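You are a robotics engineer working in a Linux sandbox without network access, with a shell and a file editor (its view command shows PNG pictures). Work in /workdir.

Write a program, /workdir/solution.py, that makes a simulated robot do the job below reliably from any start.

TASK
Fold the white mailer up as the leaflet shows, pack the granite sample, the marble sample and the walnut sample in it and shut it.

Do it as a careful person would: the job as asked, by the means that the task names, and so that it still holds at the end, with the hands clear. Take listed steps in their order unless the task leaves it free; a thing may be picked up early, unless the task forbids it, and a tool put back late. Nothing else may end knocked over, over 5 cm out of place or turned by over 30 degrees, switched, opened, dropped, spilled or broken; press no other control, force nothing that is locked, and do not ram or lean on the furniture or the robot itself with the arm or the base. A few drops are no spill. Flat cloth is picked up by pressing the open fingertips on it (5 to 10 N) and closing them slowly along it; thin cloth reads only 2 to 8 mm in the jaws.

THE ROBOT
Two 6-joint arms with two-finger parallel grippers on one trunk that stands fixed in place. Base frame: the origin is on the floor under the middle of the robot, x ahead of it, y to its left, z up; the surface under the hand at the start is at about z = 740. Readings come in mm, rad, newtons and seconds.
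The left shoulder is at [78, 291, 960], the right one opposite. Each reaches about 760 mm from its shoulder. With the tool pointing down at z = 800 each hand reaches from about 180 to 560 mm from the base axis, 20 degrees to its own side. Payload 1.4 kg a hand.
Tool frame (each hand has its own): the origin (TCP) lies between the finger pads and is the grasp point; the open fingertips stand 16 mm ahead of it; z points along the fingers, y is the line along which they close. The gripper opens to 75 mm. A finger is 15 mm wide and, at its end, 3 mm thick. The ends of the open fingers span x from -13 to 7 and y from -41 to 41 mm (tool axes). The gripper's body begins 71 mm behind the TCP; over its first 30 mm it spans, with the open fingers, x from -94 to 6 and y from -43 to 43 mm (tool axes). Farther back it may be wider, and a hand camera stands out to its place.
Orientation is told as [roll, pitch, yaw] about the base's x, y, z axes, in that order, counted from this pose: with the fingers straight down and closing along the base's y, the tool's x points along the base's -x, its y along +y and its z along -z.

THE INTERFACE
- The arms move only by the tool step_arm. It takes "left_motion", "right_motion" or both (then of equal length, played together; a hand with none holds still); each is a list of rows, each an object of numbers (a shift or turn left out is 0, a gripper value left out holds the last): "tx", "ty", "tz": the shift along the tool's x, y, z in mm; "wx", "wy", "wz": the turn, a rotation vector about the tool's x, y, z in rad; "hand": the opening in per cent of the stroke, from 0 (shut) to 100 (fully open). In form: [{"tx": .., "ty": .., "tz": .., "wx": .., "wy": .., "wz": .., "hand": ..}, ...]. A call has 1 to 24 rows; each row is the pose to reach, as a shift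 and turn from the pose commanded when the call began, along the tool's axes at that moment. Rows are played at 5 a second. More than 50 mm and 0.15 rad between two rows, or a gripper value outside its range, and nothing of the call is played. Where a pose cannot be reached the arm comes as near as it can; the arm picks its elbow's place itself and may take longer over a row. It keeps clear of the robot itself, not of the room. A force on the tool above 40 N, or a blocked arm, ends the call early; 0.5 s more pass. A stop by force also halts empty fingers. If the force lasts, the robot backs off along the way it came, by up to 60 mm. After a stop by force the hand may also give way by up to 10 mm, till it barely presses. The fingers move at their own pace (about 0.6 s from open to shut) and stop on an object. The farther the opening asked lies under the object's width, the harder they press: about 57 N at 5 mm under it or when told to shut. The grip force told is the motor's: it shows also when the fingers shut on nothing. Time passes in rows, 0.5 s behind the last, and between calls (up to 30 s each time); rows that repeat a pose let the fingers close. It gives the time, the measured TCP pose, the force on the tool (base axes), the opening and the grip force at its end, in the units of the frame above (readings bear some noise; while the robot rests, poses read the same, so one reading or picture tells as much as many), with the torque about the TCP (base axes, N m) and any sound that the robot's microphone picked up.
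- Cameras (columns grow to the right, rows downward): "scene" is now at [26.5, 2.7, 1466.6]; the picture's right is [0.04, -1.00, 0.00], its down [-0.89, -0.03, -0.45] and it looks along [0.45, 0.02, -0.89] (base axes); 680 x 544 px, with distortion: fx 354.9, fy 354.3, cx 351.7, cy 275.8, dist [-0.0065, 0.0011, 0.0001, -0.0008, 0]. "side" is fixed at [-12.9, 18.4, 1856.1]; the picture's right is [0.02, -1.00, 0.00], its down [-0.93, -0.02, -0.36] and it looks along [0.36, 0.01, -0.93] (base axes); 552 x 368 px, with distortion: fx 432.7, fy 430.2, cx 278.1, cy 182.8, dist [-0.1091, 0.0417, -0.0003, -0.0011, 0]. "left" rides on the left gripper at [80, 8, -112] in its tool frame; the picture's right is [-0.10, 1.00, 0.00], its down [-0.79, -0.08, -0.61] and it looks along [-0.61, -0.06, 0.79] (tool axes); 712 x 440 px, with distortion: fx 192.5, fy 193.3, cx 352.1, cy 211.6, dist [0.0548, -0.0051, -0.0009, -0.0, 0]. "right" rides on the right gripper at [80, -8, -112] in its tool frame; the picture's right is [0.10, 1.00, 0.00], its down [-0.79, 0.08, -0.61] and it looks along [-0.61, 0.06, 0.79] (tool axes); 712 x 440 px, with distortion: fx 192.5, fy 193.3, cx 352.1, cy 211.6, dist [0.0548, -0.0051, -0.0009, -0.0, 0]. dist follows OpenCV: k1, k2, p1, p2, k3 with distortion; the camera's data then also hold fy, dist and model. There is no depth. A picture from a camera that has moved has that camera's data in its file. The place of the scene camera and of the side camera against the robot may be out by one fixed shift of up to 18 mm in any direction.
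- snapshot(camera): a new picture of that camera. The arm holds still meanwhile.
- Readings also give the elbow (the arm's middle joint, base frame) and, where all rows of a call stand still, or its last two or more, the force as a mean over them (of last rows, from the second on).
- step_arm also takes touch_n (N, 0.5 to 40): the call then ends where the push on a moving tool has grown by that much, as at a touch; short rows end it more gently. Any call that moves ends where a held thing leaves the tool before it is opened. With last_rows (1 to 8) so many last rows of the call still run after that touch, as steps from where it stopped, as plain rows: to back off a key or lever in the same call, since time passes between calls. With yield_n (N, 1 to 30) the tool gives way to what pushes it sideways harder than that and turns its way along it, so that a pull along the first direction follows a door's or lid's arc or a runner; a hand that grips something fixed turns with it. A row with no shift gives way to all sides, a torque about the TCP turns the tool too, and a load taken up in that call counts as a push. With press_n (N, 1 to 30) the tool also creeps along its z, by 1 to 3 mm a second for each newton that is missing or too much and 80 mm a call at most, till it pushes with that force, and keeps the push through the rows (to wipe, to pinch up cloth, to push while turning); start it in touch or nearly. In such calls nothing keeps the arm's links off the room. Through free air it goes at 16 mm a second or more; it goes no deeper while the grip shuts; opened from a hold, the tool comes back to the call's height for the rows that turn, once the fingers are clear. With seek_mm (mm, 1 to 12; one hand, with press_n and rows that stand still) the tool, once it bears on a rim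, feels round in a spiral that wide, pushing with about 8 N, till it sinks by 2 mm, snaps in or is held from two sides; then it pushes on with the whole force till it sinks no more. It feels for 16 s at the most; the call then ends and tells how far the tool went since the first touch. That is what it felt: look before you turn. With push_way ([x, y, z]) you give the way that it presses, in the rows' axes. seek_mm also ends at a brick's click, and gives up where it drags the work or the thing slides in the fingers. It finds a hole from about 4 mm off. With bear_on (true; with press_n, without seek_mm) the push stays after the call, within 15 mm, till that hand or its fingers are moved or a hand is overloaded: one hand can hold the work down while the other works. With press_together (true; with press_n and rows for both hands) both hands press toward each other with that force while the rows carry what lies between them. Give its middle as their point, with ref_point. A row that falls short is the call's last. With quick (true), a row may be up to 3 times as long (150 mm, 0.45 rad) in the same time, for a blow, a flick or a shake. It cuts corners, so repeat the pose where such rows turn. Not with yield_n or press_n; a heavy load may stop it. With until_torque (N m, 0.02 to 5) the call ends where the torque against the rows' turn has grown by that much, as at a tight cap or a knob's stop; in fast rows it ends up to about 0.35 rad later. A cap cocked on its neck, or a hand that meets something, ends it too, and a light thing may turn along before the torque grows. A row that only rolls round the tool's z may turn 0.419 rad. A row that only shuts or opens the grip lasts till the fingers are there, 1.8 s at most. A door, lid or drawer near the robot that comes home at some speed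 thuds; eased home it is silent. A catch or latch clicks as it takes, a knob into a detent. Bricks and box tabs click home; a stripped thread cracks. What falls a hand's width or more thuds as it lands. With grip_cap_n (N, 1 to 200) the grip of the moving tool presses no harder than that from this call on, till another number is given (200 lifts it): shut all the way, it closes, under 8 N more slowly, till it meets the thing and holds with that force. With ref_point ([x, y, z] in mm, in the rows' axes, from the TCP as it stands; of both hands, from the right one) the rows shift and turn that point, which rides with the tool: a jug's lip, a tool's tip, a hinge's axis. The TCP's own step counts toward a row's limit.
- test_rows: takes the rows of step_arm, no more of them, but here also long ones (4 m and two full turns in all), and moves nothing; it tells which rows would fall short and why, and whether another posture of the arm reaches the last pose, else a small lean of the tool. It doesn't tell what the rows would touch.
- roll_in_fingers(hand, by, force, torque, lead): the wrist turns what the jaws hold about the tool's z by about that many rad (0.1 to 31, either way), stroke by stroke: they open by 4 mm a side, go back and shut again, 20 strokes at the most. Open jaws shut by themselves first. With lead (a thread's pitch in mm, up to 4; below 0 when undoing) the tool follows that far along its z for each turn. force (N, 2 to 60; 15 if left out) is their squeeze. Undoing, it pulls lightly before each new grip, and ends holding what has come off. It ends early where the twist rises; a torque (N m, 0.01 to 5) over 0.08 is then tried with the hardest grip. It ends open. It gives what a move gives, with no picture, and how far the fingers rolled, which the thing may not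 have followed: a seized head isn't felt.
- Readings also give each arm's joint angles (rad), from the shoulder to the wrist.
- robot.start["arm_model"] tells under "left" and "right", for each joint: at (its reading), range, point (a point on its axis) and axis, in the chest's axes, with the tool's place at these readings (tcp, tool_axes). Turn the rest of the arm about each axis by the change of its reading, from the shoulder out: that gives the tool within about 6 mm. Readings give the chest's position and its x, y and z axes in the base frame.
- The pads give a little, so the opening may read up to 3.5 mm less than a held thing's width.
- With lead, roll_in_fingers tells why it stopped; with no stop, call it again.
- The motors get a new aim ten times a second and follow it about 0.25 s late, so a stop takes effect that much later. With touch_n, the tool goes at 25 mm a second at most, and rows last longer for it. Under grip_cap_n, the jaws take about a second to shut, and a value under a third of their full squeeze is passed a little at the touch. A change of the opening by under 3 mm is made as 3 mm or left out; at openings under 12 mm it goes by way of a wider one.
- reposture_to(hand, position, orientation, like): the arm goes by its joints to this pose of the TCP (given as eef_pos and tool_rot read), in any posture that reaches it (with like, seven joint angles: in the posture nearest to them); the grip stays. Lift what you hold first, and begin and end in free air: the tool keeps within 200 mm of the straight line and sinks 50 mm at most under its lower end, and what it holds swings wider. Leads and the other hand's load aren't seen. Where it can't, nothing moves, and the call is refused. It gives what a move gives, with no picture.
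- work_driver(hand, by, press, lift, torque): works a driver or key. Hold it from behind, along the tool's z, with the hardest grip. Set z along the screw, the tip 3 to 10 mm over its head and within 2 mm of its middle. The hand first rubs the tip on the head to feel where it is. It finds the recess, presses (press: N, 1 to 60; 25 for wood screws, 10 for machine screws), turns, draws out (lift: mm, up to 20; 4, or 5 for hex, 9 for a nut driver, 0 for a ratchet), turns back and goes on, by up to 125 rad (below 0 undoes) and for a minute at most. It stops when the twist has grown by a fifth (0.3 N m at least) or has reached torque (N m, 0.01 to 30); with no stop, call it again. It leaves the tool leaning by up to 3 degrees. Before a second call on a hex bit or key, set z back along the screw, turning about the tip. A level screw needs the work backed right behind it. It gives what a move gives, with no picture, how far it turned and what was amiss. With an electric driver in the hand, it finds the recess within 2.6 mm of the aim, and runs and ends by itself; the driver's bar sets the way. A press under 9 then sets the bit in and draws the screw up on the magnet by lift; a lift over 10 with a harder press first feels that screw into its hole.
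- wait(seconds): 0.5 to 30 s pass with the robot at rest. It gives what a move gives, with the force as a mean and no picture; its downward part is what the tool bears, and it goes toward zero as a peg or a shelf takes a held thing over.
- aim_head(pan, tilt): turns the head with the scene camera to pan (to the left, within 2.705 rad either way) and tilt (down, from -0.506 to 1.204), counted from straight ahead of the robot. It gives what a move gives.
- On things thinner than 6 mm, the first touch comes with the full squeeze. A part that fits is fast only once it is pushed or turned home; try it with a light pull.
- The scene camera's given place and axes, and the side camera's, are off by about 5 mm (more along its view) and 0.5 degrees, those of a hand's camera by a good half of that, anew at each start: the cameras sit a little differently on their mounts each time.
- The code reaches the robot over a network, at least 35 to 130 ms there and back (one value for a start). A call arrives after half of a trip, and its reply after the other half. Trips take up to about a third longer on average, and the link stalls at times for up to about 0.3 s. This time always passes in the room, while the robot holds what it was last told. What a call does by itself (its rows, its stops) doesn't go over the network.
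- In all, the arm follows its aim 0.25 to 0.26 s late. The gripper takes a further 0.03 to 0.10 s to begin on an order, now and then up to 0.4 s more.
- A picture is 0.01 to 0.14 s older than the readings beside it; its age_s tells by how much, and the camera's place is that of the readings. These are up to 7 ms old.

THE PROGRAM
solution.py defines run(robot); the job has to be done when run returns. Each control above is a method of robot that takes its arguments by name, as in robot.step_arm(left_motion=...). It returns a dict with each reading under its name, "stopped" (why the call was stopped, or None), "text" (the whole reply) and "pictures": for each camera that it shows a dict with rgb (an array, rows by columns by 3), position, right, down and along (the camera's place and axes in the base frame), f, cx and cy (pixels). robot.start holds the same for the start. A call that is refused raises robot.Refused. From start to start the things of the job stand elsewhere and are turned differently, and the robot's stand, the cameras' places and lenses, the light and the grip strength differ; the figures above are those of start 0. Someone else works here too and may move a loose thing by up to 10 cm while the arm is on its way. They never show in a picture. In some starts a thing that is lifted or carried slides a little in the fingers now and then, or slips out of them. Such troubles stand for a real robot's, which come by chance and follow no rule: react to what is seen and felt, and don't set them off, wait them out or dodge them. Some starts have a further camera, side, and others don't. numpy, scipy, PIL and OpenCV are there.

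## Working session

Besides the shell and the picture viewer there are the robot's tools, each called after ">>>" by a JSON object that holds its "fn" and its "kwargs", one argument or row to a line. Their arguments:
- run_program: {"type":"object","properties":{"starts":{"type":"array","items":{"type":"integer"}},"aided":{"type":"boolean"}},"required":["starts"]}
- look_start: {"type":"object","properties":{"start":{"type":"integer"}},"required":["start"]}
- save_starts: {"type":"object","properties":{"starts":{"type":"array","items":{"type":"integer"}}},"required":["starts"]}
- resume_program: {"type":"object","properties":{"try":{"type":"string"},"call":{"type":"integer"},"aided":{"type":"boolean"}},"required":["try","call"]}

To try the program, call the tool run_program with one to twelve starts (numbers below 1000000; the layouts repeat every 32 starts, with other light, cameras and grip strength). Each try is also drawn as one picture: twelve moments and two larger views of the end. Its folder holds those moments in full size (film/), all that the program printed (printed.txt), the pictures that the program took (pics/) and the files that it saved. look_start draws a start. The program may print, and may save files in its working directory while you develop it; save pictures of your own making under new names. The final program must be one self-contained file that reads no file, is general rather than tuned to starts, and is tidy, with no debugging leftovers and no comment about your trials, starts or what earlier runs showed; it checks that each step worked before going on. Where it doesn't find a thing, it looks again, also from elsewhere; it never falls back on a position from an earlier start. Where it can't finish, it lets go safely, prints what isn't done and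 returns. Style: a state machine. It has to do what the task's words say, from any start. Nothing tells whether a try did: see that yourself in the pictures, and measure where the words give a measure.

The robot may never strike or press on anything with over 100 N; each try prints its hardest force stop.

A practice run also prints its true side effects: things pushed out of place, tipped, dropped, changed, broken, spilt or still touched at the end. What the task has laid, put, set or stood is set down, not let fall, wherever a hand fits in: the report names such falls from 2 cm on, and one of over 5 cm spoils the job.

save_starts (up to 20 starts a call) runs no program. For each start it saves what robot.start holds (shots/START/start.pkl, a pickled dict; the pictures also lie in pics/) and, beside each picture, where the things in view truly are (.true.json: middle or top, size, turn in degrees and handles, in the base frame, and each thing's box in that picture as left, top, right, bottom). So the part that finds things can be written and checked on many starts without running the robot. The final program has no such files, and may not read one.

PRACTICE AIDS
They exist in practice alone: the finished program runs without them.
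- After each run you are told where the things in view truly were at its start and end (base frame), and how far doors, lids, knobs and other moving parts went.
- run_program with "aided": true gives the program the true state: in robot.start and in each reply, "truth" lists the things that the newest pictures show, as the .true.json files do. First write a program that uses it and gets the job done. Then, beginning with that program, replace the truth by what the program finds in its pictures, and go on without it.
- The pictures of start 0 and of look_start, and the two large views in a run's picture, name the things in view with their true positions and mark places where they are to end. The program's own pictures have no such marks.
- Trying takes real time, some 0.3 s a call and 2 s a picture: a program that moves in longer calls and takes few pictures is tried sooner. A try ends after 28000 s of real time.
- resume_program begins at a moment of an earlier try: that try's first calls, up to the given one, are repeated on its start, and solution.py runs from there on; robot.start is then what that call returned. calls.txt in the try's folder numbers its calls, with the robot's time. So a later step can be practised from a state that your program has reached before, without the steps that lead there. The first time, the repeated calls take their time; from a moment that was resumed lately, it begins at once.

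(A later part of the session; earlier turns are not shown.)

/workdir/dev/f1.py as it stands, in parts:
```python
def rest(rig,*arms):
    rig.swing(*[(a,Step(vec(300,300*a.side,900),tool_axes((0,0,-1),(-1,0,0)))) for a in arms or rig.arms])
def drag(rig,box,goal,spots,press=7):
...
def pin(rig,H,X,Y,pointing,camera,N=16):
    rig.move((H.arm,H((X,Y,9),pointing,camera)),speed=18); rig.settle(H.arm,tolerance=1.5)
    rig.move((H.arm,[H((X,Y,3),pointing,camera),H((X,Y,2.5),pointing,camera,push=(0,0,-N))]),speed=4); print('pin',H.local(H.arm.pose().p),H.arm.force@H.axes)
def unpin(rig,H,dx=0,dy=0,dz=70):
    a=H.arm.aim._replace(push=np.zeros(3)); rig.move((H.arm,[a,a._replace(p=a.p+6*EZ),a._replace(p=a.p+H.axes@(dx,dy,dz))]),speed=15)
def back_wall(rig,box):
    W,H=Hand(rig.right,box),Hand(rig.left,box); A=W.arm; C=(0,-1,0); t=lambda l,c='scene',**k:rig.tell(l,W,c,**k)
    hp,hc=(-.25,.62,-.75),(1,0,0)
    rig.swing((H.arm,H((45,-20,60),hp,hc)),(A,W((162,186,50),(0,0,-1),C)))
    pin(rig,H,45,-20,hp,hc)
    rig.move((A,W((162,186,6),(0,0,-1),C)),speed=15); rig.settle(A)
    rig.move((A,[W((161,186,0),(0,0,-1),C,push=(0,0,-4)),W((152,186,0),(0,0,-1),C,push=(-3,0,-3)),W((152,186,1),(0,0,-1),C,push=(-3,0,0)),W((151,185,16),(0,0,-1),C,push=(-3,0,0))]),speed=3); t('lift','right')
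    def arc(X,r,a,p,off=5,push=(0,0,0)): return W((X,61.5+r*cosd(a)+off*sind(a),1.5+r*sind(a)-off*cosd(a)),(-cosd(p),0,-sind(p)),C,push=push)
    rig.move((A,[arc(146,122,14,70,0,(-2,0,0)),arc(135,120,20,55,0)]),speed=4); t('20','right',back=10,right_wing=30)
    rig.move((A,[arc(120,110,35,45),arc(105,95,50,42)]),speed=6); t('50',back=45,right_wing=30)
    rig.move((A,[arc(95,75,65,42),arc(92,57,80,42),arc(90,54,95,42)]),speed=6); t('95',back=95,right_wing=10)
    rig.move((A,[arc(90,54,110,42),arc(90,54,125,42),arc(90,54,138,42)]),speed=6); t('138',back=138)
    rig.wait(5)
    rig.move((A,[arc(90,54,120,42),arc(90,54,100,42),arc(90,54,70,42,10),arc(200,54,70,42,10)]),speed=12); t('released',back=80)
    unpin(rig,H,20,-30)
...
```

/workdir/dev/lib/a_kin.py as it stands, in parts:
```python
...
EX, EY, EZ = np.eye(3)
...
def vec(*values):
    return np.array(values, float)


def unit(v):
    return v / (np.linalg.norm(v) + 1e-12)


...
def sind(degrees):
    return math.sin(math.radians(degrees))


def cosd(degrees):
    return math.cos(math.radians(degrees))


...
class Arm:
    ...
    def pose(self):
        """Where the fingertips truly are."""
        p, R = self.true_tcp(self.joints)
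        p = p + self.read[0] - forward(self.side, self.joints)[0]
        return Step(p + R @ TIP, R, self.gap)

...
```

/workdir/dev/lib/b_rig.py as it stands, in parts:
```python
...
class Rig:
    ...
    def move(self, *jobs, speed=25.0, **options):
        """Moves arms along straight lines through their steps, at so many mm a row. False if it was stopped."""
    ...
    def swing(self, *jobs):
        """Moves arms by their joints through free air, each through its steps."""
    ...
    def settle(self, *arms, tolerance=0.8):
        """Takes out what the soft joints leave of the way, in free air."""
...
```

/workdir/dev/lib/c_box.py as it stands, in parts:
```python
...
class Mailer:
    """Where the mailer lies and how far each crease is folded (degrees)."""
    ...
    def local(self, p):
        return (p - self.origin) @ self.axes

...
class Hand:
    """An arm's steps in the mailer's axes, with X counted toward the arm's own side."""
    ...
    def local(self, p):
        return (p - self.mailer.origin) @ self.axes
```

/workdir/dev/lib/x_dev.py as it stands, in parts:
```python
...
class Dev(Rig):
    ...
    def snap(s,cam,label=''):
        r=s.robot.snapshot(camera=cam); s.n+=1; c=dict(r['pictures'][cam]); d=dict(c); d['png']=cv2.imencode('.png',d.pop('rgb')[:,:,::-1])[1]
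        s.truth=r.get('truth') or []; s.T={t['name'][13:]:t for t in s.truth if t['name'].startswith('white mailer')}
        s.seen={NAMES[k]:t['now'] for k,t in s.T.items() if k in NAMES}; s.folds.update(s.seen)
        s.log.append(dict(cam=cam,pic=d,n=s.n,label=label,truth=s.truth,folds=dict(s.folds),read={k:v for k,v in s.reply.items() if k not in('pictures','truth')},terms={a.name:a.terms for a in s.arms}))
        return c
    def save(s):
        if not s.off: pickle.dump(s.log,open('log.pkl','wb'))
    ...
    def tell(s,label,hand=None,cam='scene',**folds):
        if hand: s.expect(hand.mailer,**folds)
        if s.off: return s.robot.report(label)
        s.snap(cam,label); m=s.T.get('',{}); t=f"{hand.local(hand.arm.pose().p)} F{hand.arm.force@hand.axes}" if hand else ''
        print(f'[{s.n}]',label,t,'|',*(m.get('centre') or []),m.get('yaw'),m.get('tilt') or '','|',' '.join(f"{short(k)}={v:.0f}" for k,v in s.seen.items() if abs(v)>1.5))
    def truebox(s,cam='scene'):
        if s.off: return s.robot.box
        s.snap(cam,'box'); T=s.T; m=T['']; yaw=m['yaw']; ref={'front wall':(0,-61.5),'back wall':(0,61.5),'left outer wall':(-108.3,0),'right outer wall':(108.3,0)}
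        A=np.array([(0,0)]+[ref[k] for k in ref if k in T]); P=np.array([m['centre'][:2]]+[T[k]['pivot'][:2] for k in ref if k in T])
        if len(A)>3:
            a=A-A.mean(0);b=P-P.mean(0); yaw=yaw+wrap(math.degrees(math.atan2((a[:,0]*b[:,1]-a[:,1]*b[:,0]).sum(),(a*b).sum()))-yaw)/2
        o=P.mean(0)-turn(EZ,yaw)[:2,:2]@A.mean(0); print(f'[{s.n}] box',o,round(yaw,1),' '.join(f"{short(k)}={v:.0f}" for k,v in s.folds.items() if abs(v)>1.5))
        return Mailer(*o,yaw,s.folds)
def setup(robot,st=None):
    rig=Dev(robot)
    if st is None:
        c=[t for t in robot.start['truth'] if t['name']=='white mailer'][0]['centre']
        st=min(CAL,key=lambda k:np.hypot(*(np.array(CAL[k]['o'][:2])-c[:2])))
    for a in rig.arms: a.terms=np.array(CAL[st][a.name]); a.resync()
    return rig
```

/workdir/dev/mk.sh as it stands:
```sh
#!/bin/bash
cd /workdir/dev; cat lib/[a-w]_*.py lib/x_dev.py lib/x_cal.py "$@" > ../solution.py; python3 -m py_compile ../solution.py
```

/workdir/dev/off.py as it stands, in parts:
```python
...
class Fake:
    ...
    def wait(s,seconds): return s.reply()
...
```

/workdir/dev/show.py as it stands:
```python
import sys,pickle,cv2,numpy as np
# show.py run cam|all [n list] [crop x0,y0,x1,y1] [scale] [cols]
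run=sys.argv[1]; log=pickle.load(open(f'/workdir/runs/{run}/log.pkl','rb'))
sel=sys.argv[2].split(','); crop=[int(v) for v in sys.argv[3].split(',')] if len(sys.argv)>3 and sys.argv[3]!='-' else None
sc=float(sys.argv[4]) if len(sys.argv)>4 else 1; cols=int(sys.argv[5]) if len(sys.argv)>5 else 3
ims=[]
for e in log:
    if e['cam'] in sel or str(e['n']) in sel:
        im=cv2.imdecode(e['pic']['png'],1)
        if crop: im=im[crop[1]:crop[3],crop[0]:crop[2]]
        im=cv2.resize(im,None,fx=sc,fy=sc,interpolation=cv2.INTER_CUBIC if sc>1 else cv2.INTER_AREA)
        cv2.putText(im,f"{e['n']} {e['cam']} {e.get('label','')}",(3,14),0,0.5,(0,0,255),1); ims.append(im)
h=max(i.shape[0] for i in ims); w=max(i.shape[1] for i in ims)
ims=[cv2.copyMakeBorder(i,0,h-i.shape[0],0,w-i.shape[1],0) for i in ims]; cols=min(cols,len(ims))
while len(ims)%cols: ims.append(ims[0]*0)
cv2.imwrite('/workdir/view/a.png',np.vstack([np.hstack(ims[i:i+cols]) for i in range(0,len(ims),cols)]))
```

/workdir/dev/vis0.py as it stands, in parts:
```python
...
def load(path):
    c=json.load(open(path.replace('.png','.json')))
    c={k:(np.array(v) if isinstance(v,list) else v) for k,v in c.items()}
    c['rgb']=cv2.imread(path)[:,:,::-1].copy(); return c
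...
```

>>> {"fn": "run_program", "kwargs": {
  "starts": [0],
  "aided": true
}}

```text
start 0: the program ran to its end; ended at 61 s after 35 calls; force stops 0; side effects: none; picture: runs/016_start0/film.png
truly, at the start (base frame, mm): white mailer middle [340.0, -38.0, 741.0], turned -83.0 degrees; granite sample middle [283.0, 331.0, 749.0], turned -8.0 degrees; white mailer inside top [344.0, -37.0, 743.0], turned -83.0 degrees; marble sample middle [475.0, 270.0, 749.0], turned -80.0 degrees; walnut sample middle [514.0, -388.0, 749.0], turned 160.0 degrees; white mailer right front ear middle [266.0, -180.0, 741.0], turned to -0.0 degrees (shut 90.0, open 0.0); white mailer right outer wall middle [358.0, -176.0, 741.0], turned to 0.0 degrees (shut 90.0, open 0.0); white mailer right wall top middle [362.0, -211.0, 741.0], turned to 0.0 degrees (shut 90.0, open 0.0); white mailer front wall middle [248.0, -49.0, 741.0], turned to 0.0 degrees (shut 90.0, open 0.0); white mailer left inner wall middle [313.0, 170.0, 741.0], turned to 0.0 degrees (shut 90.0, open 0.0); white mailer right inner wall middle [366.0, -245.0, 741.0], turned to 0.0 degrees (shut 90.0, open 0.0); white mailer left wall top middle [318.0, 136.0, 741.0], turned to 0.0 degrees (shut 90.0, open 0.0); white mailer left outer wall middle [322.0, 101.0, 741.0], turned to 0.0 degrees (shut 90.0, open 0.0); white mailer right back ear middle [448.0, -157.0, 741.0], turned to 0.0 degrees (shut 90.0, open 0.0); white mailer left front ear middle [232.0, 82.0, 741.0], turned to -0.0 degrees (shut 90.0, open 0.0); white mailer back wall middle [432.0, -26.0, 741.0], turned to -0.0 degrees (shut 90.0, open 0.0)
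truly, at the end (base frame, mm): white mailer middle [367.0, -9.0, 742.0], turned -89.0 degrees; granite sample middle [283.0, 331.0, 749.0], turned -8.0 degrees; white mailer inside top [371.0, -9.0, 743.0], turned -89.0 degrees; marble sample middle [475.0, 270.0, 749.0], turned -80.0 degrees; walnut sample middle [514.0, -388.0, 749.0], turned 160.0 degrees; white mailer right inner wall middle [372.0, -218.0, 742.0], turned to -0.0 degrees (shut 90.0, open 0.0); white mailer left inner wall middle [362.0, 200.0, 742.0], turned to -0.0 degrees (shut 90.0, open 0.0); white mailer right wall top middle [372.0, -184.0, 742.0], turned to 0.1 degrees (shut 90.0, open 0.0); white mailer left wall top middle [363.0, 166.0, 742.0], turned to 0.1 degrees (shut 90.0, open 0.0); white mailer right front ear middle [279.0, -143.0, 742.0], turned to 0.0 degrees (shut 90.0, open 0.0); white mailer right outer wall middle [371.0, -149.0, 742.0], turned to 0.0 degrees (shut 90.0, open 0.0); white mailer left front ear middle [272.0, 121.0, 742.0], turned to 0.0 degrees (shut 90.0, open 0.0); white mailer left outer wall middle [364.0, 131.0, 742.0], turned to 0.0 degrees (shut 90.0, open 0.0); white mailer right back ear middle [462.0, -139.0, 742.0], turned to 0.0 degrees (shut 90.0, open 0.0); white mailer left back ear middle [455.0, 126.0, 742.0], turned to 0.0 degrees (shut 90.0, open 0.0); white mailer front wall middle [274.0, -11.0, 742.0], turned to 0.0 degrees (shut 90.0, open 0.0)
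truly, parts that move: white mailer right front ear turns from 90 (shut) to 0 (open) degrees: -0 at the start, -0 to -0 on the way, 0 at the end; white mailer right outer wall turns from 90 (shut) to 0 (open) degrees: 0 at the start, 0 to 0 on the way, 0 at the end; white mailer right wall top turns from 90 (shut) to 0 (open) degrees: 0 at the start, 0 to 0.1 on the way, 0.1 at the end; white mailer front wall turns from 90 (shut) to 0 (open) degrees: 0 at the start, 0 to 0 on the way, 0 at the end; white mailer left inner wall turns from 90 (shut) to 0 (open) degrees: 0 at the start, 0 to 0 on the way, -0 at the end; white mailer right inner wall turns from 90 (shut) to 0 (open) degrees: 0 at the start, 0 to 0 on the way, -0 at the end; white mailer left wall top turns from 90 (shut) to 0 (open) degrees: 0 at the start, 0 to 0.1 on the way, 0.1 at the end; white mailer left outer wall turns from 90 (shut) to 0 (open) degrees: 0 at the start, 0 to 0 on the way, 0 at the end
[2] box [340.  -37.6] -82.8 
press [array([ 2.2,  1.6, 13. ]), array([-2.5, -1.3,  9.8])]
lag [(array([ 8.3,  1.6, -0.9]), array([-4.5, -0.9,  5.9])), (array([ 6.2,  4.2, -0.1]), array([-3.4, -2.4,  6.3]))]
[12] box [364.4  -8.2] -88.8 
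pin [ 45.3 -19.7   2.7] [ 1.8 -4.7 16.9]
[21] lift [144.9 184.3  14.4] F[-0.3  3.3 -0.7] | 366.0 -9.0 741.0 -88.0  | 
[23] 20 [135.6 174.1  42. ] F[-0.5 -8.7  1.1] | 366.0 -9.0 741.0 -88.0  | 
[25] 50 [106.  126.4  69. ] F[ 0.   6.1 -0.2] | 366.0 -9.0 741.0 -89.0  | 
[27] 95 [90.3 60.9 54.6] F[ 0.6  4.  -1.7] | 366.0 -9.0 741.0 -89.0  | 
[29] 138 [90.  24.  40.2] F[ 1.1  2.8 -0.4] | 366.0 -9.0 741.0 -89.0  | 
[32] released [199.9  89.3  48.4] F[-1.  -3.8  0.4] | 367.0 -9.0 741.0 -89.0  | 
[35] box [367.1  -8.7] -88.7
```

```bash
cd /workdir; python3 dev/show.py 016_start0 21,23 150,60,560,340 1.6 2; python3 - <<'E'
import pickle
log=pickle.load(open('/workdir/runs/016_start0/log.pkl','rb'))
for e in log:
    for t in e['truth']:
        if 'wing' in t['name'] or 'tuck' in t['name'] or t['name'].endswith(' lid'): print(e['n'],t)
    if e['n']>21: break
E
```

```text
21 {'name': 'white mailer right lid wing', 'centre': [555.0, -124.0, 742.0], 'handles': [[568.0, -146.0, 742.0]], 'moves': 'turns', 'axis': [-1.0, -0.03, 0.0], 'pivot': [552.0, -101.0, 742.0], 'now': 1.2, 'shut_open': [90.0, 0.0]}
21 {'name': 'white mailer lid', 'centre': [551.0, -4.0, 742.0], 'moves': 'turns', 'axis': [0.03, -1.0, 0.0], 'pivot': [491.0, -5.0, 742.0], 'now': -0.0, 'shut_open': [90.0, 0.0]}
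21 {'name': 'white mailer tuck flap', 'centre': [639.0, -1.0, 741.0], 'handles': [[658.0, -1.0, 741.0]], 'moves': 'turns', 'axis': [0.03, -1.0, 0.0], 'pivot': [610.0, -2.0, 742.0], 'now': 0.0, 'shut_open': [90.0, 0.0]}
23 {'name': 'white mailer right lid wing', 'centre': [555.0, -124.0, 742.0], 'handles': [[568.0, -146.0, 742.0]], 'moves': 'turns', 'axis': [-1.0, -0.03, 0.0], 'pivot': [552.0, -101.0, 742.0], 'now': 1.2, 'shut_open': [90.0, 0.0]}
23 {'name': 'white mailer lid', 'centre': [551.0, -4.0, 742.0], 'moves': 'turns', 'axis': [0.03, -1.0, 0.0], 'pivot': [491.0, -5.0, 742.0], 'now': -0.0, 'shut_open': [90.0, 0.0]}
```

View /workdir/view/a.png

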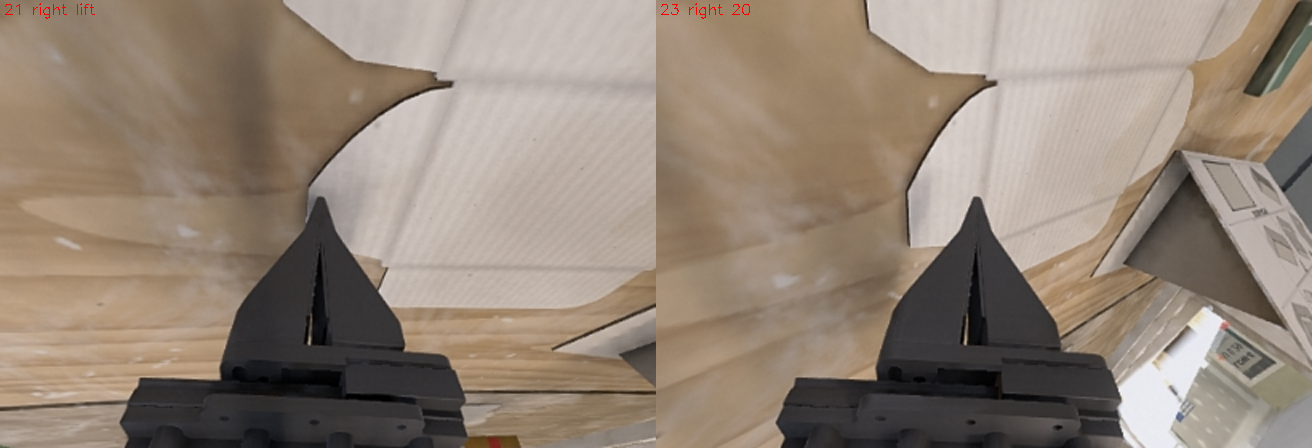

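```bash
cd /workdir
python3 - <<'E'
s=open('/workdir/dev/f1.py').read()
open('/workdir/dev/g0.py','w').write(s[:s.index('def back_wall')])
E
cat > dev/f2.py <<'E'
def front_wall(rig,box):
    W,H=Hand(rig.right,box),Hand(rig.left,box); A=W.arm; C=(1,0,0); t=lambda l,c='scene',**k:rig.tell(l,W,c,**k)
    hp,hc=(-.45,.25,-1),(1,0,0); P=(-.4,0,-1); X=65
    rig.swing((H.arm,H((55,28,60),hp,hc)),(A,W((X,-135,50),P,C)))
    pin(rig,H,55,28,hp,hc,22)
    rig.move((A,W((X,-135,7),P,C)),speed=15); rig.settle(A)
    def arc(r,a,off=0,push=0,lean=0,d=None):
        return W((X,-61.5-r*cosd(a)-off*sind(a),1.5+r*sind(a)-off*cosd(a)),(-.4,lean,-1),C,push=(0,push,0))
    rig.move((A,[W((X,-134,2),P,C,push=(0,0,-4)),W((X,-126,2),P,C,push=(0,5,-4)),W((X,-126,2),P,C,push=(0,7,0))]),speed=3); t('push','right')
    rig.move((A,[arc(65,8,0,7)]),speed=3); t('8','right',front=8)
    rig.move((A,[arc(65,20,0,5),arc(64,30,0,3,.2)]),speed=4); t('30','right',front=30)
    rig.move((A,[arc(55,45,4,2,.3),arc(52,65,4,0,.3),arc(52,90,4,0,.3)]),speed=6); t('90',front=90); print('  lag',W.local(A.pose().p)-W.local(A.aim.p))
    rig.move((A,[arc(52,a,4,0,.3) for a in(105,120,138)]),speed=6); t('138',front=138); print('  lag',W.local(A.pose().p)-W.local(A.aim.p))
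    rig.wait(5)
    rig.move((A,[arc(52,a,4,0,.3) for a in(120,100,80,60)]),speed=12); t('released',front=80)
    for back in (50,20):
        rig.move((A,[W((X,-100,90),P,C),W((X,-40,90),P,C),W((X,-40,45),P,C)]+[arc(52,a,-5,0,-.1) for a in range(90,back-1,-10)]),speed=12); t('back %d'%back,front=back)
        rig.wait(4); rig.move((A,[arc(52,a,-5,0,-.1) for a in range(back,115,15)]+[W((X,-40,90),P,C)]),speed=12); t('free',front=80)
    rig.move((A,[W((X,-120,90),P,C),arc(52,50,15,0,.3)]+[arc(52,a,4,0,.3) for a in(70,90,105,120,142)]),speed=10); t('again',front=138); rig.wait(5)
    rig.move((A,[arc(52,a,4,0,.3) for a in(120,100,80,60)]),speed=12); t('released',front=80)
    # ear backwards, then in
    def ear(r,e,off,lean=.5,Z=22):
        n=vec(sind(e),-cosd(e),0)*np.sign(off)
        return W((105+r*cosd(e)+off*sind(e),-66+r*sind(e)-off*cosd(e),Z),-n*lean-EZ,(1,-.3,0))
    rig.move((A,[W((X,-100,100),P,C),ear(45,0,-20,.3,100),ear(45,0,-20,.3)]+[ear(45,e,-4,.3) for e in(0,-15,-30,-45)]),speed=10); t('ear -45',right_front_ear=-45); rig.wait(4)
    rig.move((A,[ear(45,0,-20,.3),ear(45,0,-20,.3,100)]),speed=12); t('free',right_front_ear=0)
    rig.move((A,[ear(45,-30,20,.4,100),ear(45,-30,20,.4)]+[ear(45,e,4,.4) for e in(0,20,45)]),speed=10); t('ear 45',right_front_ear=45)
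    rig.move((A,[ear(45,e,4,.4) for e in(70,90)]),speed=8); t('ear 90',right_front_ear=90)
    rig.move((A,[ear(45,e,4,.4) for e in(115,140)]),speed=8); t('ear 140',right_front_ear=140); print('  lag',W.local(A.pose().p)-W.local(A.aim.p)); rig.wait(5)
    rig.move((A,[ear(45,e,4,.4) for e in(115,90,60)]+[ear(45,60,10,.4,100)]),speed=12); t('free',right_front_ear=80)
    unpin(rig,H,20,0,90)
def run(robot):
    rig=setup(robot)
    try:
        rest(rig); box=rig.truebox()
        drag(rig,box,Mailer(385,6,-91),{rig.left:(-140,0),rig.right:(140,0)}); rest(rig); box=rig.truebox()
        front_wall(rig,box); rest(rig); box=rig.truebox()
    finally: rig.save()
E
dev/mk.sh g0.py f2.py; python3 dev/off.py
```

```text
press [array([0., 0., 0.]), array([0., 0., 0.])]
lag [(array([-7.3, -7.7,  4.6]), array([0., 0., 0.])), (array([-6.4, -0.5,  2.5]), array([0., 0., 0.]))]
pin [ 71.    5.2 -16.9] [0. 0. 0.]
push [[0.33, 0.14, -0.93], [-0.36, 0.01, -0.93]]
8 [[0.33, 0.14, -0.93], [-0.36, 0.01, -0.93]]
30 [[0.33, 0.14, -0.93], [-0.35, 0.16, -0.92]]
90 [[0.33, 0.14, -0.93], [-0.34, 0.22, -0.91]]
  lag [0. 0. 0.]
138 [[0.33, 0.14, -0.93], [-0.35, 0.22, -0.91]] l.finger~front
  lag [0. 0. 0.]
released [[0.33, 0.14, -0.93], [-0.34, 0.22, -0.91]]
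back 50 [[0.33, 0.14, -0.93], [-0.36, -0.14, -0.92]]
free [[0.33, 0.14, -0.93], [-0.36, -0.05, -0.93]]
back 20 [[0.33, 0.14, -0.93], [-0.36, -0.14, -0.92]]
free [[0.33, 0.14, -0.93], [-0.36, -0.05, -0.93]]
again [[0.33, 0.14, -0.93], [-0.35, 0.22, -0.91]] l.finger~front
released [[0.33, 0.14, -0.93], [-0.34, 0.22, -0.91]]
ear -45 [[0.33, 0.14, -0.93], [-0.2, -0.26, -0.94]] r.finger~rfe
free [[0.33, 0.14, -0.93], [0.0, -0.35, -0.94]]
ear 45 [[0.33, 0.14, -0.93], [-0.26, 0.21, -0.94]] r.finger~rfe
ear 90 [[0.33, 0.14, -0.93], [-0.37, -0.05, -0.93]] r.finger~rfe
ear 140 [[0.33, 0.14, -0.93], [-0.24, -0.34, -0.91]] hands=20
  lag [ 0. -0.  0.]
free [[0.33, 0.14, -0.93], [-0.32, 0.13, -0.94]]
rows 347
```

>>> {"fn": "run_program", "kwargs": {
  "starts": [0],
  "aided": true
}}

```text
start 0: the program ran to its end; ended at 126 s after 66 calls; force stops 0; side effects: none; picture: runs/017_start0/film.png
truly, at the start (base frame, mm): white mailer middle [340.0, -38.0, 741.0], turned -83.0 degrees; granite sample middle [283.0, 331.0, 749.0], turned -8.0 degrees; white mailer inside top [344.0, -37.0, 743.0], turned -83.0 degrees; marble sample middle [475.0, 270.0, 749.0], turned -80.0 degrees; walnut sample middle [514.0, -388.0, 749.0], turned 160.0 degrees; white mailer right front ear middle [266.0, -180.0, 741.0], turned to -0.0 degrees (shut 90.0, open 0.0); white mailer right outer wall middle [358.0, -176.0, 741.0], turned to 0.0 degrees (shut 90.0, open 0.0); white mailer right wall top middle [362.0, -211.0, 741.0], turned to 0.0 degrees (shut 90.0, open 0.0); white mailer front wall middle [248.0, -49.0, 741.0], turned to 0.0 degrees (shut 90.0, open 0.0); white mailer left inner wall middle [313.0, 170.0, 741.0], turned to 0.0 degrees (shut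 90.0, open 0.0); white mailer right inner wall middle [366.0, -245.0, 741.0], turned to 0.0 degrees (shut 90.0, open 0.0); white mailer left wall top middle [318.0, 136.0, 741.0], turned to 0.0 degrees (shut 90.0, open 0.0); white mailer left outer wall middle [322.0, 101.0, 741.0], turned to 0.0 degrees (shut 90.0, open 0.0); white mailer right back ear middle [448.0, -157.0, 741.0], turned to 0.0 degrees (shut 90.0, open 0.0); white mailer left front ear middle [232.0, 82.0, 741.0], turned to -0.0 degrees (shut 90.0, open 0.0); white mailer back wall middle [432.0, -26.0, 741.0], turned to -0.0 degrees (shut 90.0, open 0.0)
truly, at the end (base frame, mm): white mailer middle [375.0, -3.0, 741.0], turned -89.0 degrees; granite sample middle [283.0, 331.0, 749.0], turned -8.0 degrees; white mailer inside top [379.0, -3.0, 743.0], turned -89.0 degrees; marble sample middle [475.0, 270.0, 749.0], turned -80.0 degrees; walnut sample middle [514.0, -388.0, 749.0], turned 160.0 degrees; white mailer right inner wall middle [377.0, -213.0, 742.0], turned to -0.0 degrees (shut 90.0, open 0.0); white mailer left inner wall middle [373.0, 206.0, 742.0], turned to -0.0 degrees (shut 90.0, open 0.0); white mailer right wall top middle [377.0, -178.0, 742.0], turned to 0.1 degrees (shut 90.0, open 0.0); white mailer left wall top middle [373.0, 171.0, 742.0], turned to 0.1 degrees (shut 90.0, open 0.0); white mailer right front ear middle [285.0, -137.0, 742.0], turned to 0.0 degrees (shut 90.0, open 0.0); white mailer left front ear middle [282.0, 128.0, 742.0], turned to 0.0 degrees (shut 90.0, open 0.0); white mailer right outer wall middle [377.0, -143.0, 742.0], turned to 0.0 degrees (shut 90.0, open 0.0); white mailer left outer wall middle [374.0, 137.0, 742.0], turned to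 0.0 degrees (shut 90.0, open 0.0); white mailer right back ear middle [468.0, -135.0, 742.0], turned to 0.0 degrees (shut 90.0, open 0.0); white mailer left back ear middle [465.0, 130.0, 742.0], turned to 0.0 degrees (shut 90.0, open 0.0); white mailer front wall middle [282.0, -4.0, 742.0], turned to 1.0 degrees (shut 90.0, open 0.0)
truly, parts that move: white mailer right front ear turns from 90 (shut) to 0 (open) degrees: -0 at the start, -0 to -0 on the way, 0 at the end; white mailer right outer wall turns from 90 (shut) to 0 (open) degrees: 0 at the start, 0 to 0 on the way, 0 at the end; white mailer right wall top turns from 90 (shut) to 0 (open) degrees: 0 at the start, 0 to 0.1 on the way, 0.1 at the end; white mailer front wall turns from 90 (shut) to 0 (open) degrees: 0 at the start, 0 to 1 on the way, 1 at the end; white mailer left inner wall turns from 90 (shut) to 0 (open) degrees: 0 at the start, 0 to 0 on the way, -0 at the end; white mailer right inner wall turns from 90 (shut) to 0 (open) degrees: 0 at the start, 0 to 0 on the way, -0 at the end; white mailer left wall top turns from 90 (shut) to 0 (open) degrees: 0 at the start, 0 to 0.1 on the way, 0.1 at the end; white mailer left outer wall turns from 90 (shut) to 0 (open) degrees: 0 at the start, 0 to 0 on the way, 0 at the end
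[2] box [340.  -37.6] -82.8 
press [array([3.8, 1.1, 9.9]), array([ 0.3, -0.5,  9.7])]
lag [(array([ 7.6,  1.1, -1. ]), array([-4.7,  0.1,  6.3])), (array([ 7.2,  3.9, -0.1]), array([-4.6, -4.1,  6.5]))]
[12] box [372.9  -2.3] -90.0 
pin [59.4 25.  -1.4] [ 2.5 -4.8 28.3]
[21] push [  66.7 -121.4    3.7] F[ 2.5 -2.2 -1.1] | 374.0 -3.0 741.0 -89.0  | 
[23] 8 [  62.9 -112.7   12.6] F[-0.7 -0.4 -0.3] | 374.0 -3.0 741.0 -89.0  | 
[25] 30 [  63.7 -111.4   35.5] F[ 0.1 -1.3 -1. ] | 374.0 -3.0 741.0 -89.0  | 
[27] 90 [ 63.6 -65.3  53.4] F[ 2.2 -3.1  2. ] | 374.0 -3.0 741.0 -89.0  | 
  lag [-1.4  0.2 -0.1]
[29] 138 [ 65.1 -25.8  38.6] F[-3.   1.5 -0.7] | 374.0 -3.0 741.0 -89.0  | 
  lag [ 0.1 -0.2 -0.6]
[32] released [ 63.8 -92.2  43.6] F[-0.6  1.   2.3] | 374.0 -3.0 741.0 -89.0  | 
[34] back 50 [ 63.6 -92.4  43.4] F[-1.1  3.7 -0.4] | 374.0 -3.0 741.0 -89.0  | 
[37] free [ 62.4 -39.8  89.5] F[-0.6  3.2  0.6] | 374.0 -3.0 741.0 -89.0  | 
[39] back 20 [  63.1 -109.8   24. ] F[0.2 0.3 1.3] | 374.0 -3.0 741.0 -89.0  | 
[42] free [ 63.7 -40.5  89.5] F[-0.1  1.3 -0.3] | 375.0 -3.0 741.0 -89.0  | 
[45] again [ 64.9 -24.6  37.1] F[ 1.5 -2.7  1.8] | 375.0 -3.0 741.0 -89.0  | 
[48] released [ 64.9 -91.9  44.4] F[-1.9  1.4 -1. ] | 375.0 -3.0 741.0 -89.0  | 
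[51] ear -45 [139.6 -95.1  22.4] F[-1.1  2.5 -1.5] | 375.0 -3.0 741.0 -89.0  | 
[54] free [147.7 -47.4  98.4] F[ 0.3  0.3 -1.2] | 375.0 -3.0 741.0 -89.0  | 
[56] ear 45 [138.5 -36.9  21.9] F[ 2.6 -4.   2. ] | 375.0 -3.0 741.0 -89.0  | 
[58] ear 90 [108.5 -21.9  23.2] F[ 0.7 -2.8  1.2] | 375.0 -3.0 741.0 -89.0  | 
[60] ear 140 [ 76.6 -36.4  25.3] F[ 7.2 -4.1  4.4] | 375.0 -3.0 741.0 -89.0  | 
  lag [ 3.5 -2.4  3.3]
[63] free [135.1 -33.5  99.3] F[-0.7 -0.1 -1.8] | 375.0 -3.0 741.0 -89.0  | 
[66] box [375.1  -3.3] -89.2
```

```bash
cd /workdir; cat > dev/f3.py <<'E'
def run(robot):
    rig=setup(robot)
    try:
        rest(rig); box=rig.truebox()
        drag(rig,box,Mailer(390,6,-91),{rig.left:(-140,0),rig.right:(140,0)}); rest(rig); box=rig.truebox()
        W,H=Hand(rig.right,box),Hand(rig.left,box); A=W.arm; hp,hc=(-.55,.25,-1),(1,0,0)
        rig.swing((H.arm,H((30,0,60),hp,hc)),(A,W((75,-135,50),(0,0,-1),(1,0,0))))
        pin(rig,H,30,0,hp,hc,22)
        box=rig.truebox(); W=Hand(rig.right,box)
        for name,P,C,g,F in (('vert4',(0,0,-1),(1,0,0),0,4),('vert8',(0,0,-1),(1,0,0),0,8),('t15',(0,.27,-1),(1,0,0),0,6),('t28',(0,.53,-1),(1,0,0),0,6),('open12',(0,.21,-1),(1,0,0),50,6),('open28',(0,.53,-1),(1,0,0),50,6),('back',(0,-.25,-1),(0,-1,0),0,6),('lean',(-.4,0,-1),(1,0,0),0,6)):
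            off=unit(vec(0,1,P[1]))*g/2
            S=lambda Y,Z,fy=0,fz=0:W(vec(80,Y,Z)+off,P,C,g,(0,fy,fz)); s=name
            def st(snap=True):
                if rig.off: return ''
                if snap: rig.snap('right',name)
                return f" {(W.local(A.pose().p)-off)[1:]}"+(f"{rig.seen.get('front')}" if snap else '')
            rig.move((A,[A.aim._replace(p=A.aim.p+[0,0,15]),S(-134,25),S(-134,8)]),speed=12); rig.settle(A)
            rig.move((A,[S(-133,0),S(-133,0,0,-5)]),speed=3); s+=st(False); z=W.local(A.pose().p)[2]-off[2] if not rig.off else 0
            rig.move((A,[S(-126,z,F+2,-4)]),speed=3); s+=st(False)
            rig.move((A,[S(-126,z,F,0)]),speed=3); s+=st()
            rig.move((A,[S(-126,z+4,F,0)]),speed=2); s+=st()
            rig.move((A,[S(-125,z+9,F,0)]),speed=2); s+=st()
            print(s); rig.move((A,[S(-125,z+4,0,0),S(-134,8)]),speed=5)
            if rig.off: rig.tell(name)
        rig.tell('end')
    finally: rig.save()
E
dev/mk.sh g0.py f3.py; python3 dev/off.py 380 0 -90| tail -10
```

```text
open12
open12 [[0.39, 0.14, -0.91], [0.03, 0.16, -0.99]] r wristx=2 r handx=13 hands=3 l.finger~floor
open28
open28 [[0.39, 0.14, -0.91], [0.03, 0.43, -0.9]] hands=4 l.finger~floor
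back
back [[0.39, 0.14, -0.91], [0.01, -0.3, -0.95]] hands=3 l.finger~floor
lean
lean [[0.39, 0.14, -0.91], [-0.36, -0.05, -0.93]] hands=10 l.finger~floor
end [[0.39, 0.14, -0.91], [-0.36, -0.05, -0.93]] l.finger~floor
rows 293
```

>>> {"fn": "run_program", "kwargs": {
  "starts": [0],
  "aided": true
}}

```text
start 0: the program ran to its end; ended at 97 s after 104 calls; force stops 0; side effects: none; picture: runs/018_start0/film.png
truly, at the start (base frame, mm): white mailer middle [340.0, -38.0, 741.0], turned -83.0 degrees; granite sample middle [283.0, 331.0, 749.0], turned -8.0 degrees; white mailer inside top [344.0, -37.0, 743.0], turned -83.0 degrees; marble sample middle [475.0, 270.0, 749.0], turned -80.0 degrees; walnut sample middle [514.0, -388.0, 749.0], turned 160.0 degrees; white mailer right front ear middle [266.0, -180.0, 741.0], turned to -0.0 degrees (shut 90.0, open 0.0); white mailer right outer wall middle [358.0, -176.0, 741.0], turned to 0.0 degrees (shut 90.0, open 0.0); white mailer right wall top middle [362.0, -211.0, 741.0], turned to 0.0 degrees (shut 90.0, open 0.0); white mailer front wall middle [248.0, -49.0, 741.0], turned to 0.0 degrees (shut 90.0, open 0.0); white mailer left inner wall middle [313.0, 170.0, 741.0], turned to 0.0 degrees (shut 90.0, open 0.0); white mailer right inner wall middle [366.0, -245.0, 741.0], turned to 0.0 degrees (shut 90.0, open 0.0); white mailer left wall top middle [318.0, 136.0, 741.0], turned to 0.0 degrees (shut 90.0, open 0.0); white mailer left outer wall middle [322.0, 101.0, 741.0], turned to 0.0 degrees (shut 90.0, open 0.0); white mailer right back ear middle [448.0, -157.0, 741.0], turned to 0.0 degrees (shut 90.0, open 0.0); white mailer left front ear middle [232.0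, 82.0, 741.0], turned to -0.0 degrees (shut 90.0, open 0.0); white mailer back wall middle [432.0, -26.0, 741.0], turned to -0.0 degrees (shut 90.0, open 0.0)
truly, at the end (base frame, mm): white mailer middle [390.0, -3.0, 742.0], turned -88.0 degrees; granite sample middle [283.0, 331.0, 749.0], turned -8.0 degrees; white mailer inside top [394.0, -3.0, 743.0], turned -88.0 degrees; marble sample middle [475.0, 270.0, 749.0], turned -80.0 degrees; walnut sample middle [514.0, -388.0, 749.0], turned 160.0 degrees; white mailer right front ear middle [303.0, -138.0, 742.0], turned to 0.0 degrees (shut 90.0, open 0.0); white mailer front wall middle [297.0, -6.0, 742.0], turned to -0.0 degrees (shut 90.0, open 0.0); white mailer left outer wall middle [385.0, 137.0, 742.0], turned to -0.0 degrees (shut 90.0, open 0.0); white mailer back wall middle [483.0, 1.0, 742.0], turned to 0.0 degrees (shut 90.0, open 0.0); white mailer left front ear middle [293.0, 126.0, 742.0], turned to 0.0 degrees (shut 90.0, open 0.0); white mailer left wall top middle [383.0, 172.0, 742.0], turned to 0.1 degrees (shut 90.0, open 0.0); white mailer left back ear middle [476.0, 133.0, 742.0], turned to 0.0 degrees (shut 90.0, open 0.0); white mailer right outer wall middle [395.0, -143.0, 742.0], turned to -0.0 degrees (shut 90.0, open 0.0); white mailer right wall top middle [396.0, -178.0, 742.0], turned to 0.1 degrees (shut 90.0, open 0.0); white mailer left inner wall middle [382.0, 206.0, 742.0], turned to -0.0 degrees (shut 90.0, open 0.0); white mailer right inner wall middle [397.0, -212.0, 742.0], turned to -0.0 degrees (shut 90.0, open 0.0)
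truly, parts that move: white mailer right front ear turns from 90 (shut) to 0 (open) degrees: -0 at the start, -0 to -0 on the way, 0 at the end; white mailer right outer wall turns from 90 (shut) to 0 (open) degrees: 0 at the start, 0 to 0 on the way, -0 at the end; white mailer right wall top turns from 90 (shut) to 0 (open) degrees: 0 at the start, 0 to 0.1 on the way, 0.1 at the end; white mailer front wall turns from 90 (shut) to 0 (open) degrees: 0 at the start, 0 to 0 on the way, -0 at the end; white mailer left inner wall turns from 90 (shut) to 0 (open) degrees: 0 at the start, 0 to 0 on the way, -0 at the end; white mailer right inner wall turns from 90 (shut) to 0 (open) degrees: 0 at the start, 0 to 0 on the way, -0 at the end; white mailer left wall top turns from 90 (shut) to 0 (open) degrees: 0 at the start, 0 to 0.1 on the way, 0.1 at the end; white mailer left outer wall turns from 90 (shut) to 0 (open) degrees: 0 at the start, 0 to 0 on the way, -0 at the end
hand out of reach, approached as far as the arm can: row 1 (row 1: the arm would meet the other arm; short by 4.0 mm and 0.0 rad)']
vert8 [-133.7   19.6] [-133.5   19.7] [-133.6   19.7]0.0 [-133.6   19.7]0.0 [-132.8   19.6]0.0
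   [36] ['right hand out of reach, approached as far as the arm can: row 1 (row 1: the arm would meet the other arm; short by 4.0 mm and 0.0 rad)']
t15 [-134.3    0.2] [-116.2    3.6] [-115.8    3.7]-0.0 [-116.2    7.6]-0.0 [-114.7   12.9]-0.0
   [49] ["right hand out of reach, approached as far as the arm can: row 6 (row 6: the arm would meet the robot's body; short by 7.0 mm and 0.0 rad)"]
   [50] ["right hand out of reach, approached as far as the arm can: row 2 (row 2: the arm would meet the robot's body; short by 5.0 mm and 0.0 rad)"]
t28 [-133.1   22.9] [-119.    25.7] [-119.2   26.1]-0.0 [-118.7   30. ]-0.0 [-117.6   35.5]-0.0
open12 [-133.7    0.1] [-116.     2.7] [-116.5    2.8]-0.0 [-116.6    6.2]-0.0 [-115.    12.1]-0.0
open28 [-133.9    0.7] [-130.9    0.5] [-118.9    6. ]-0.0 [-117.1    9.6]-0.0 [-114.5   14.9]-0.0
   [84] ['right hand out of reach, approached as far as the arm can: row 8 (row 8: the arm would meet the other arm; short by 1.0 mm and 0.105 rad)']
   [85] ['right hand out of reach, approached as far as the arm can: row 1 (row 1: the arm would meet the other arm; short by 2.0 mm and 0.087 rad)']
   [86] ['right hand out of reach, approached as far as the arm can: row 1 (row 1: the arm would meet the other arm; short by 1.0 mm and 0.105 rad)']
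   [87] ['right hand out of reach, approached as far as the arm can: row 1 (row 1: the arm would meet the other arm; short by 1.0 mm and 0.105 rad)']
   [89] ['right hand out of reach, approached as far as the arm can: row 1 (row 1: the arm would meet the other arm; short by 2.0 mm and 0.105 rad)']
   [91] ['right hand out of reach, approached as far as the arm can: row 1 (row 1: the arm would meet the other arm; short by 2.0 mm and 0.105 rad)']
back [-117.6   32.8] [-117.6   32.8] [-117.6   32.8]-0.0 [-117.6   32.8]-0.0 [-117.6   32.8]-0.0
   [93] ['right hand out of reach, approached as far as the arm can: row 1 (row 1: the arm would meet the other arm; short by 1.0 mm and 0.105 rad)']
   [94] ['right hand out of reach, approached as far as the arm can: row 2 (row 2: the arm would meet the other arm; short by 10.0 mm and 0.0 rad)']
lean [-132.7    1.7] [-110.6    4.6] [-111.8    4.7]-0.0 [-111.8    8.2]-0.0 [-110.    13.9]-0.0
[104] end  | 390.0 -3.0 742.0 -88.0  |
```

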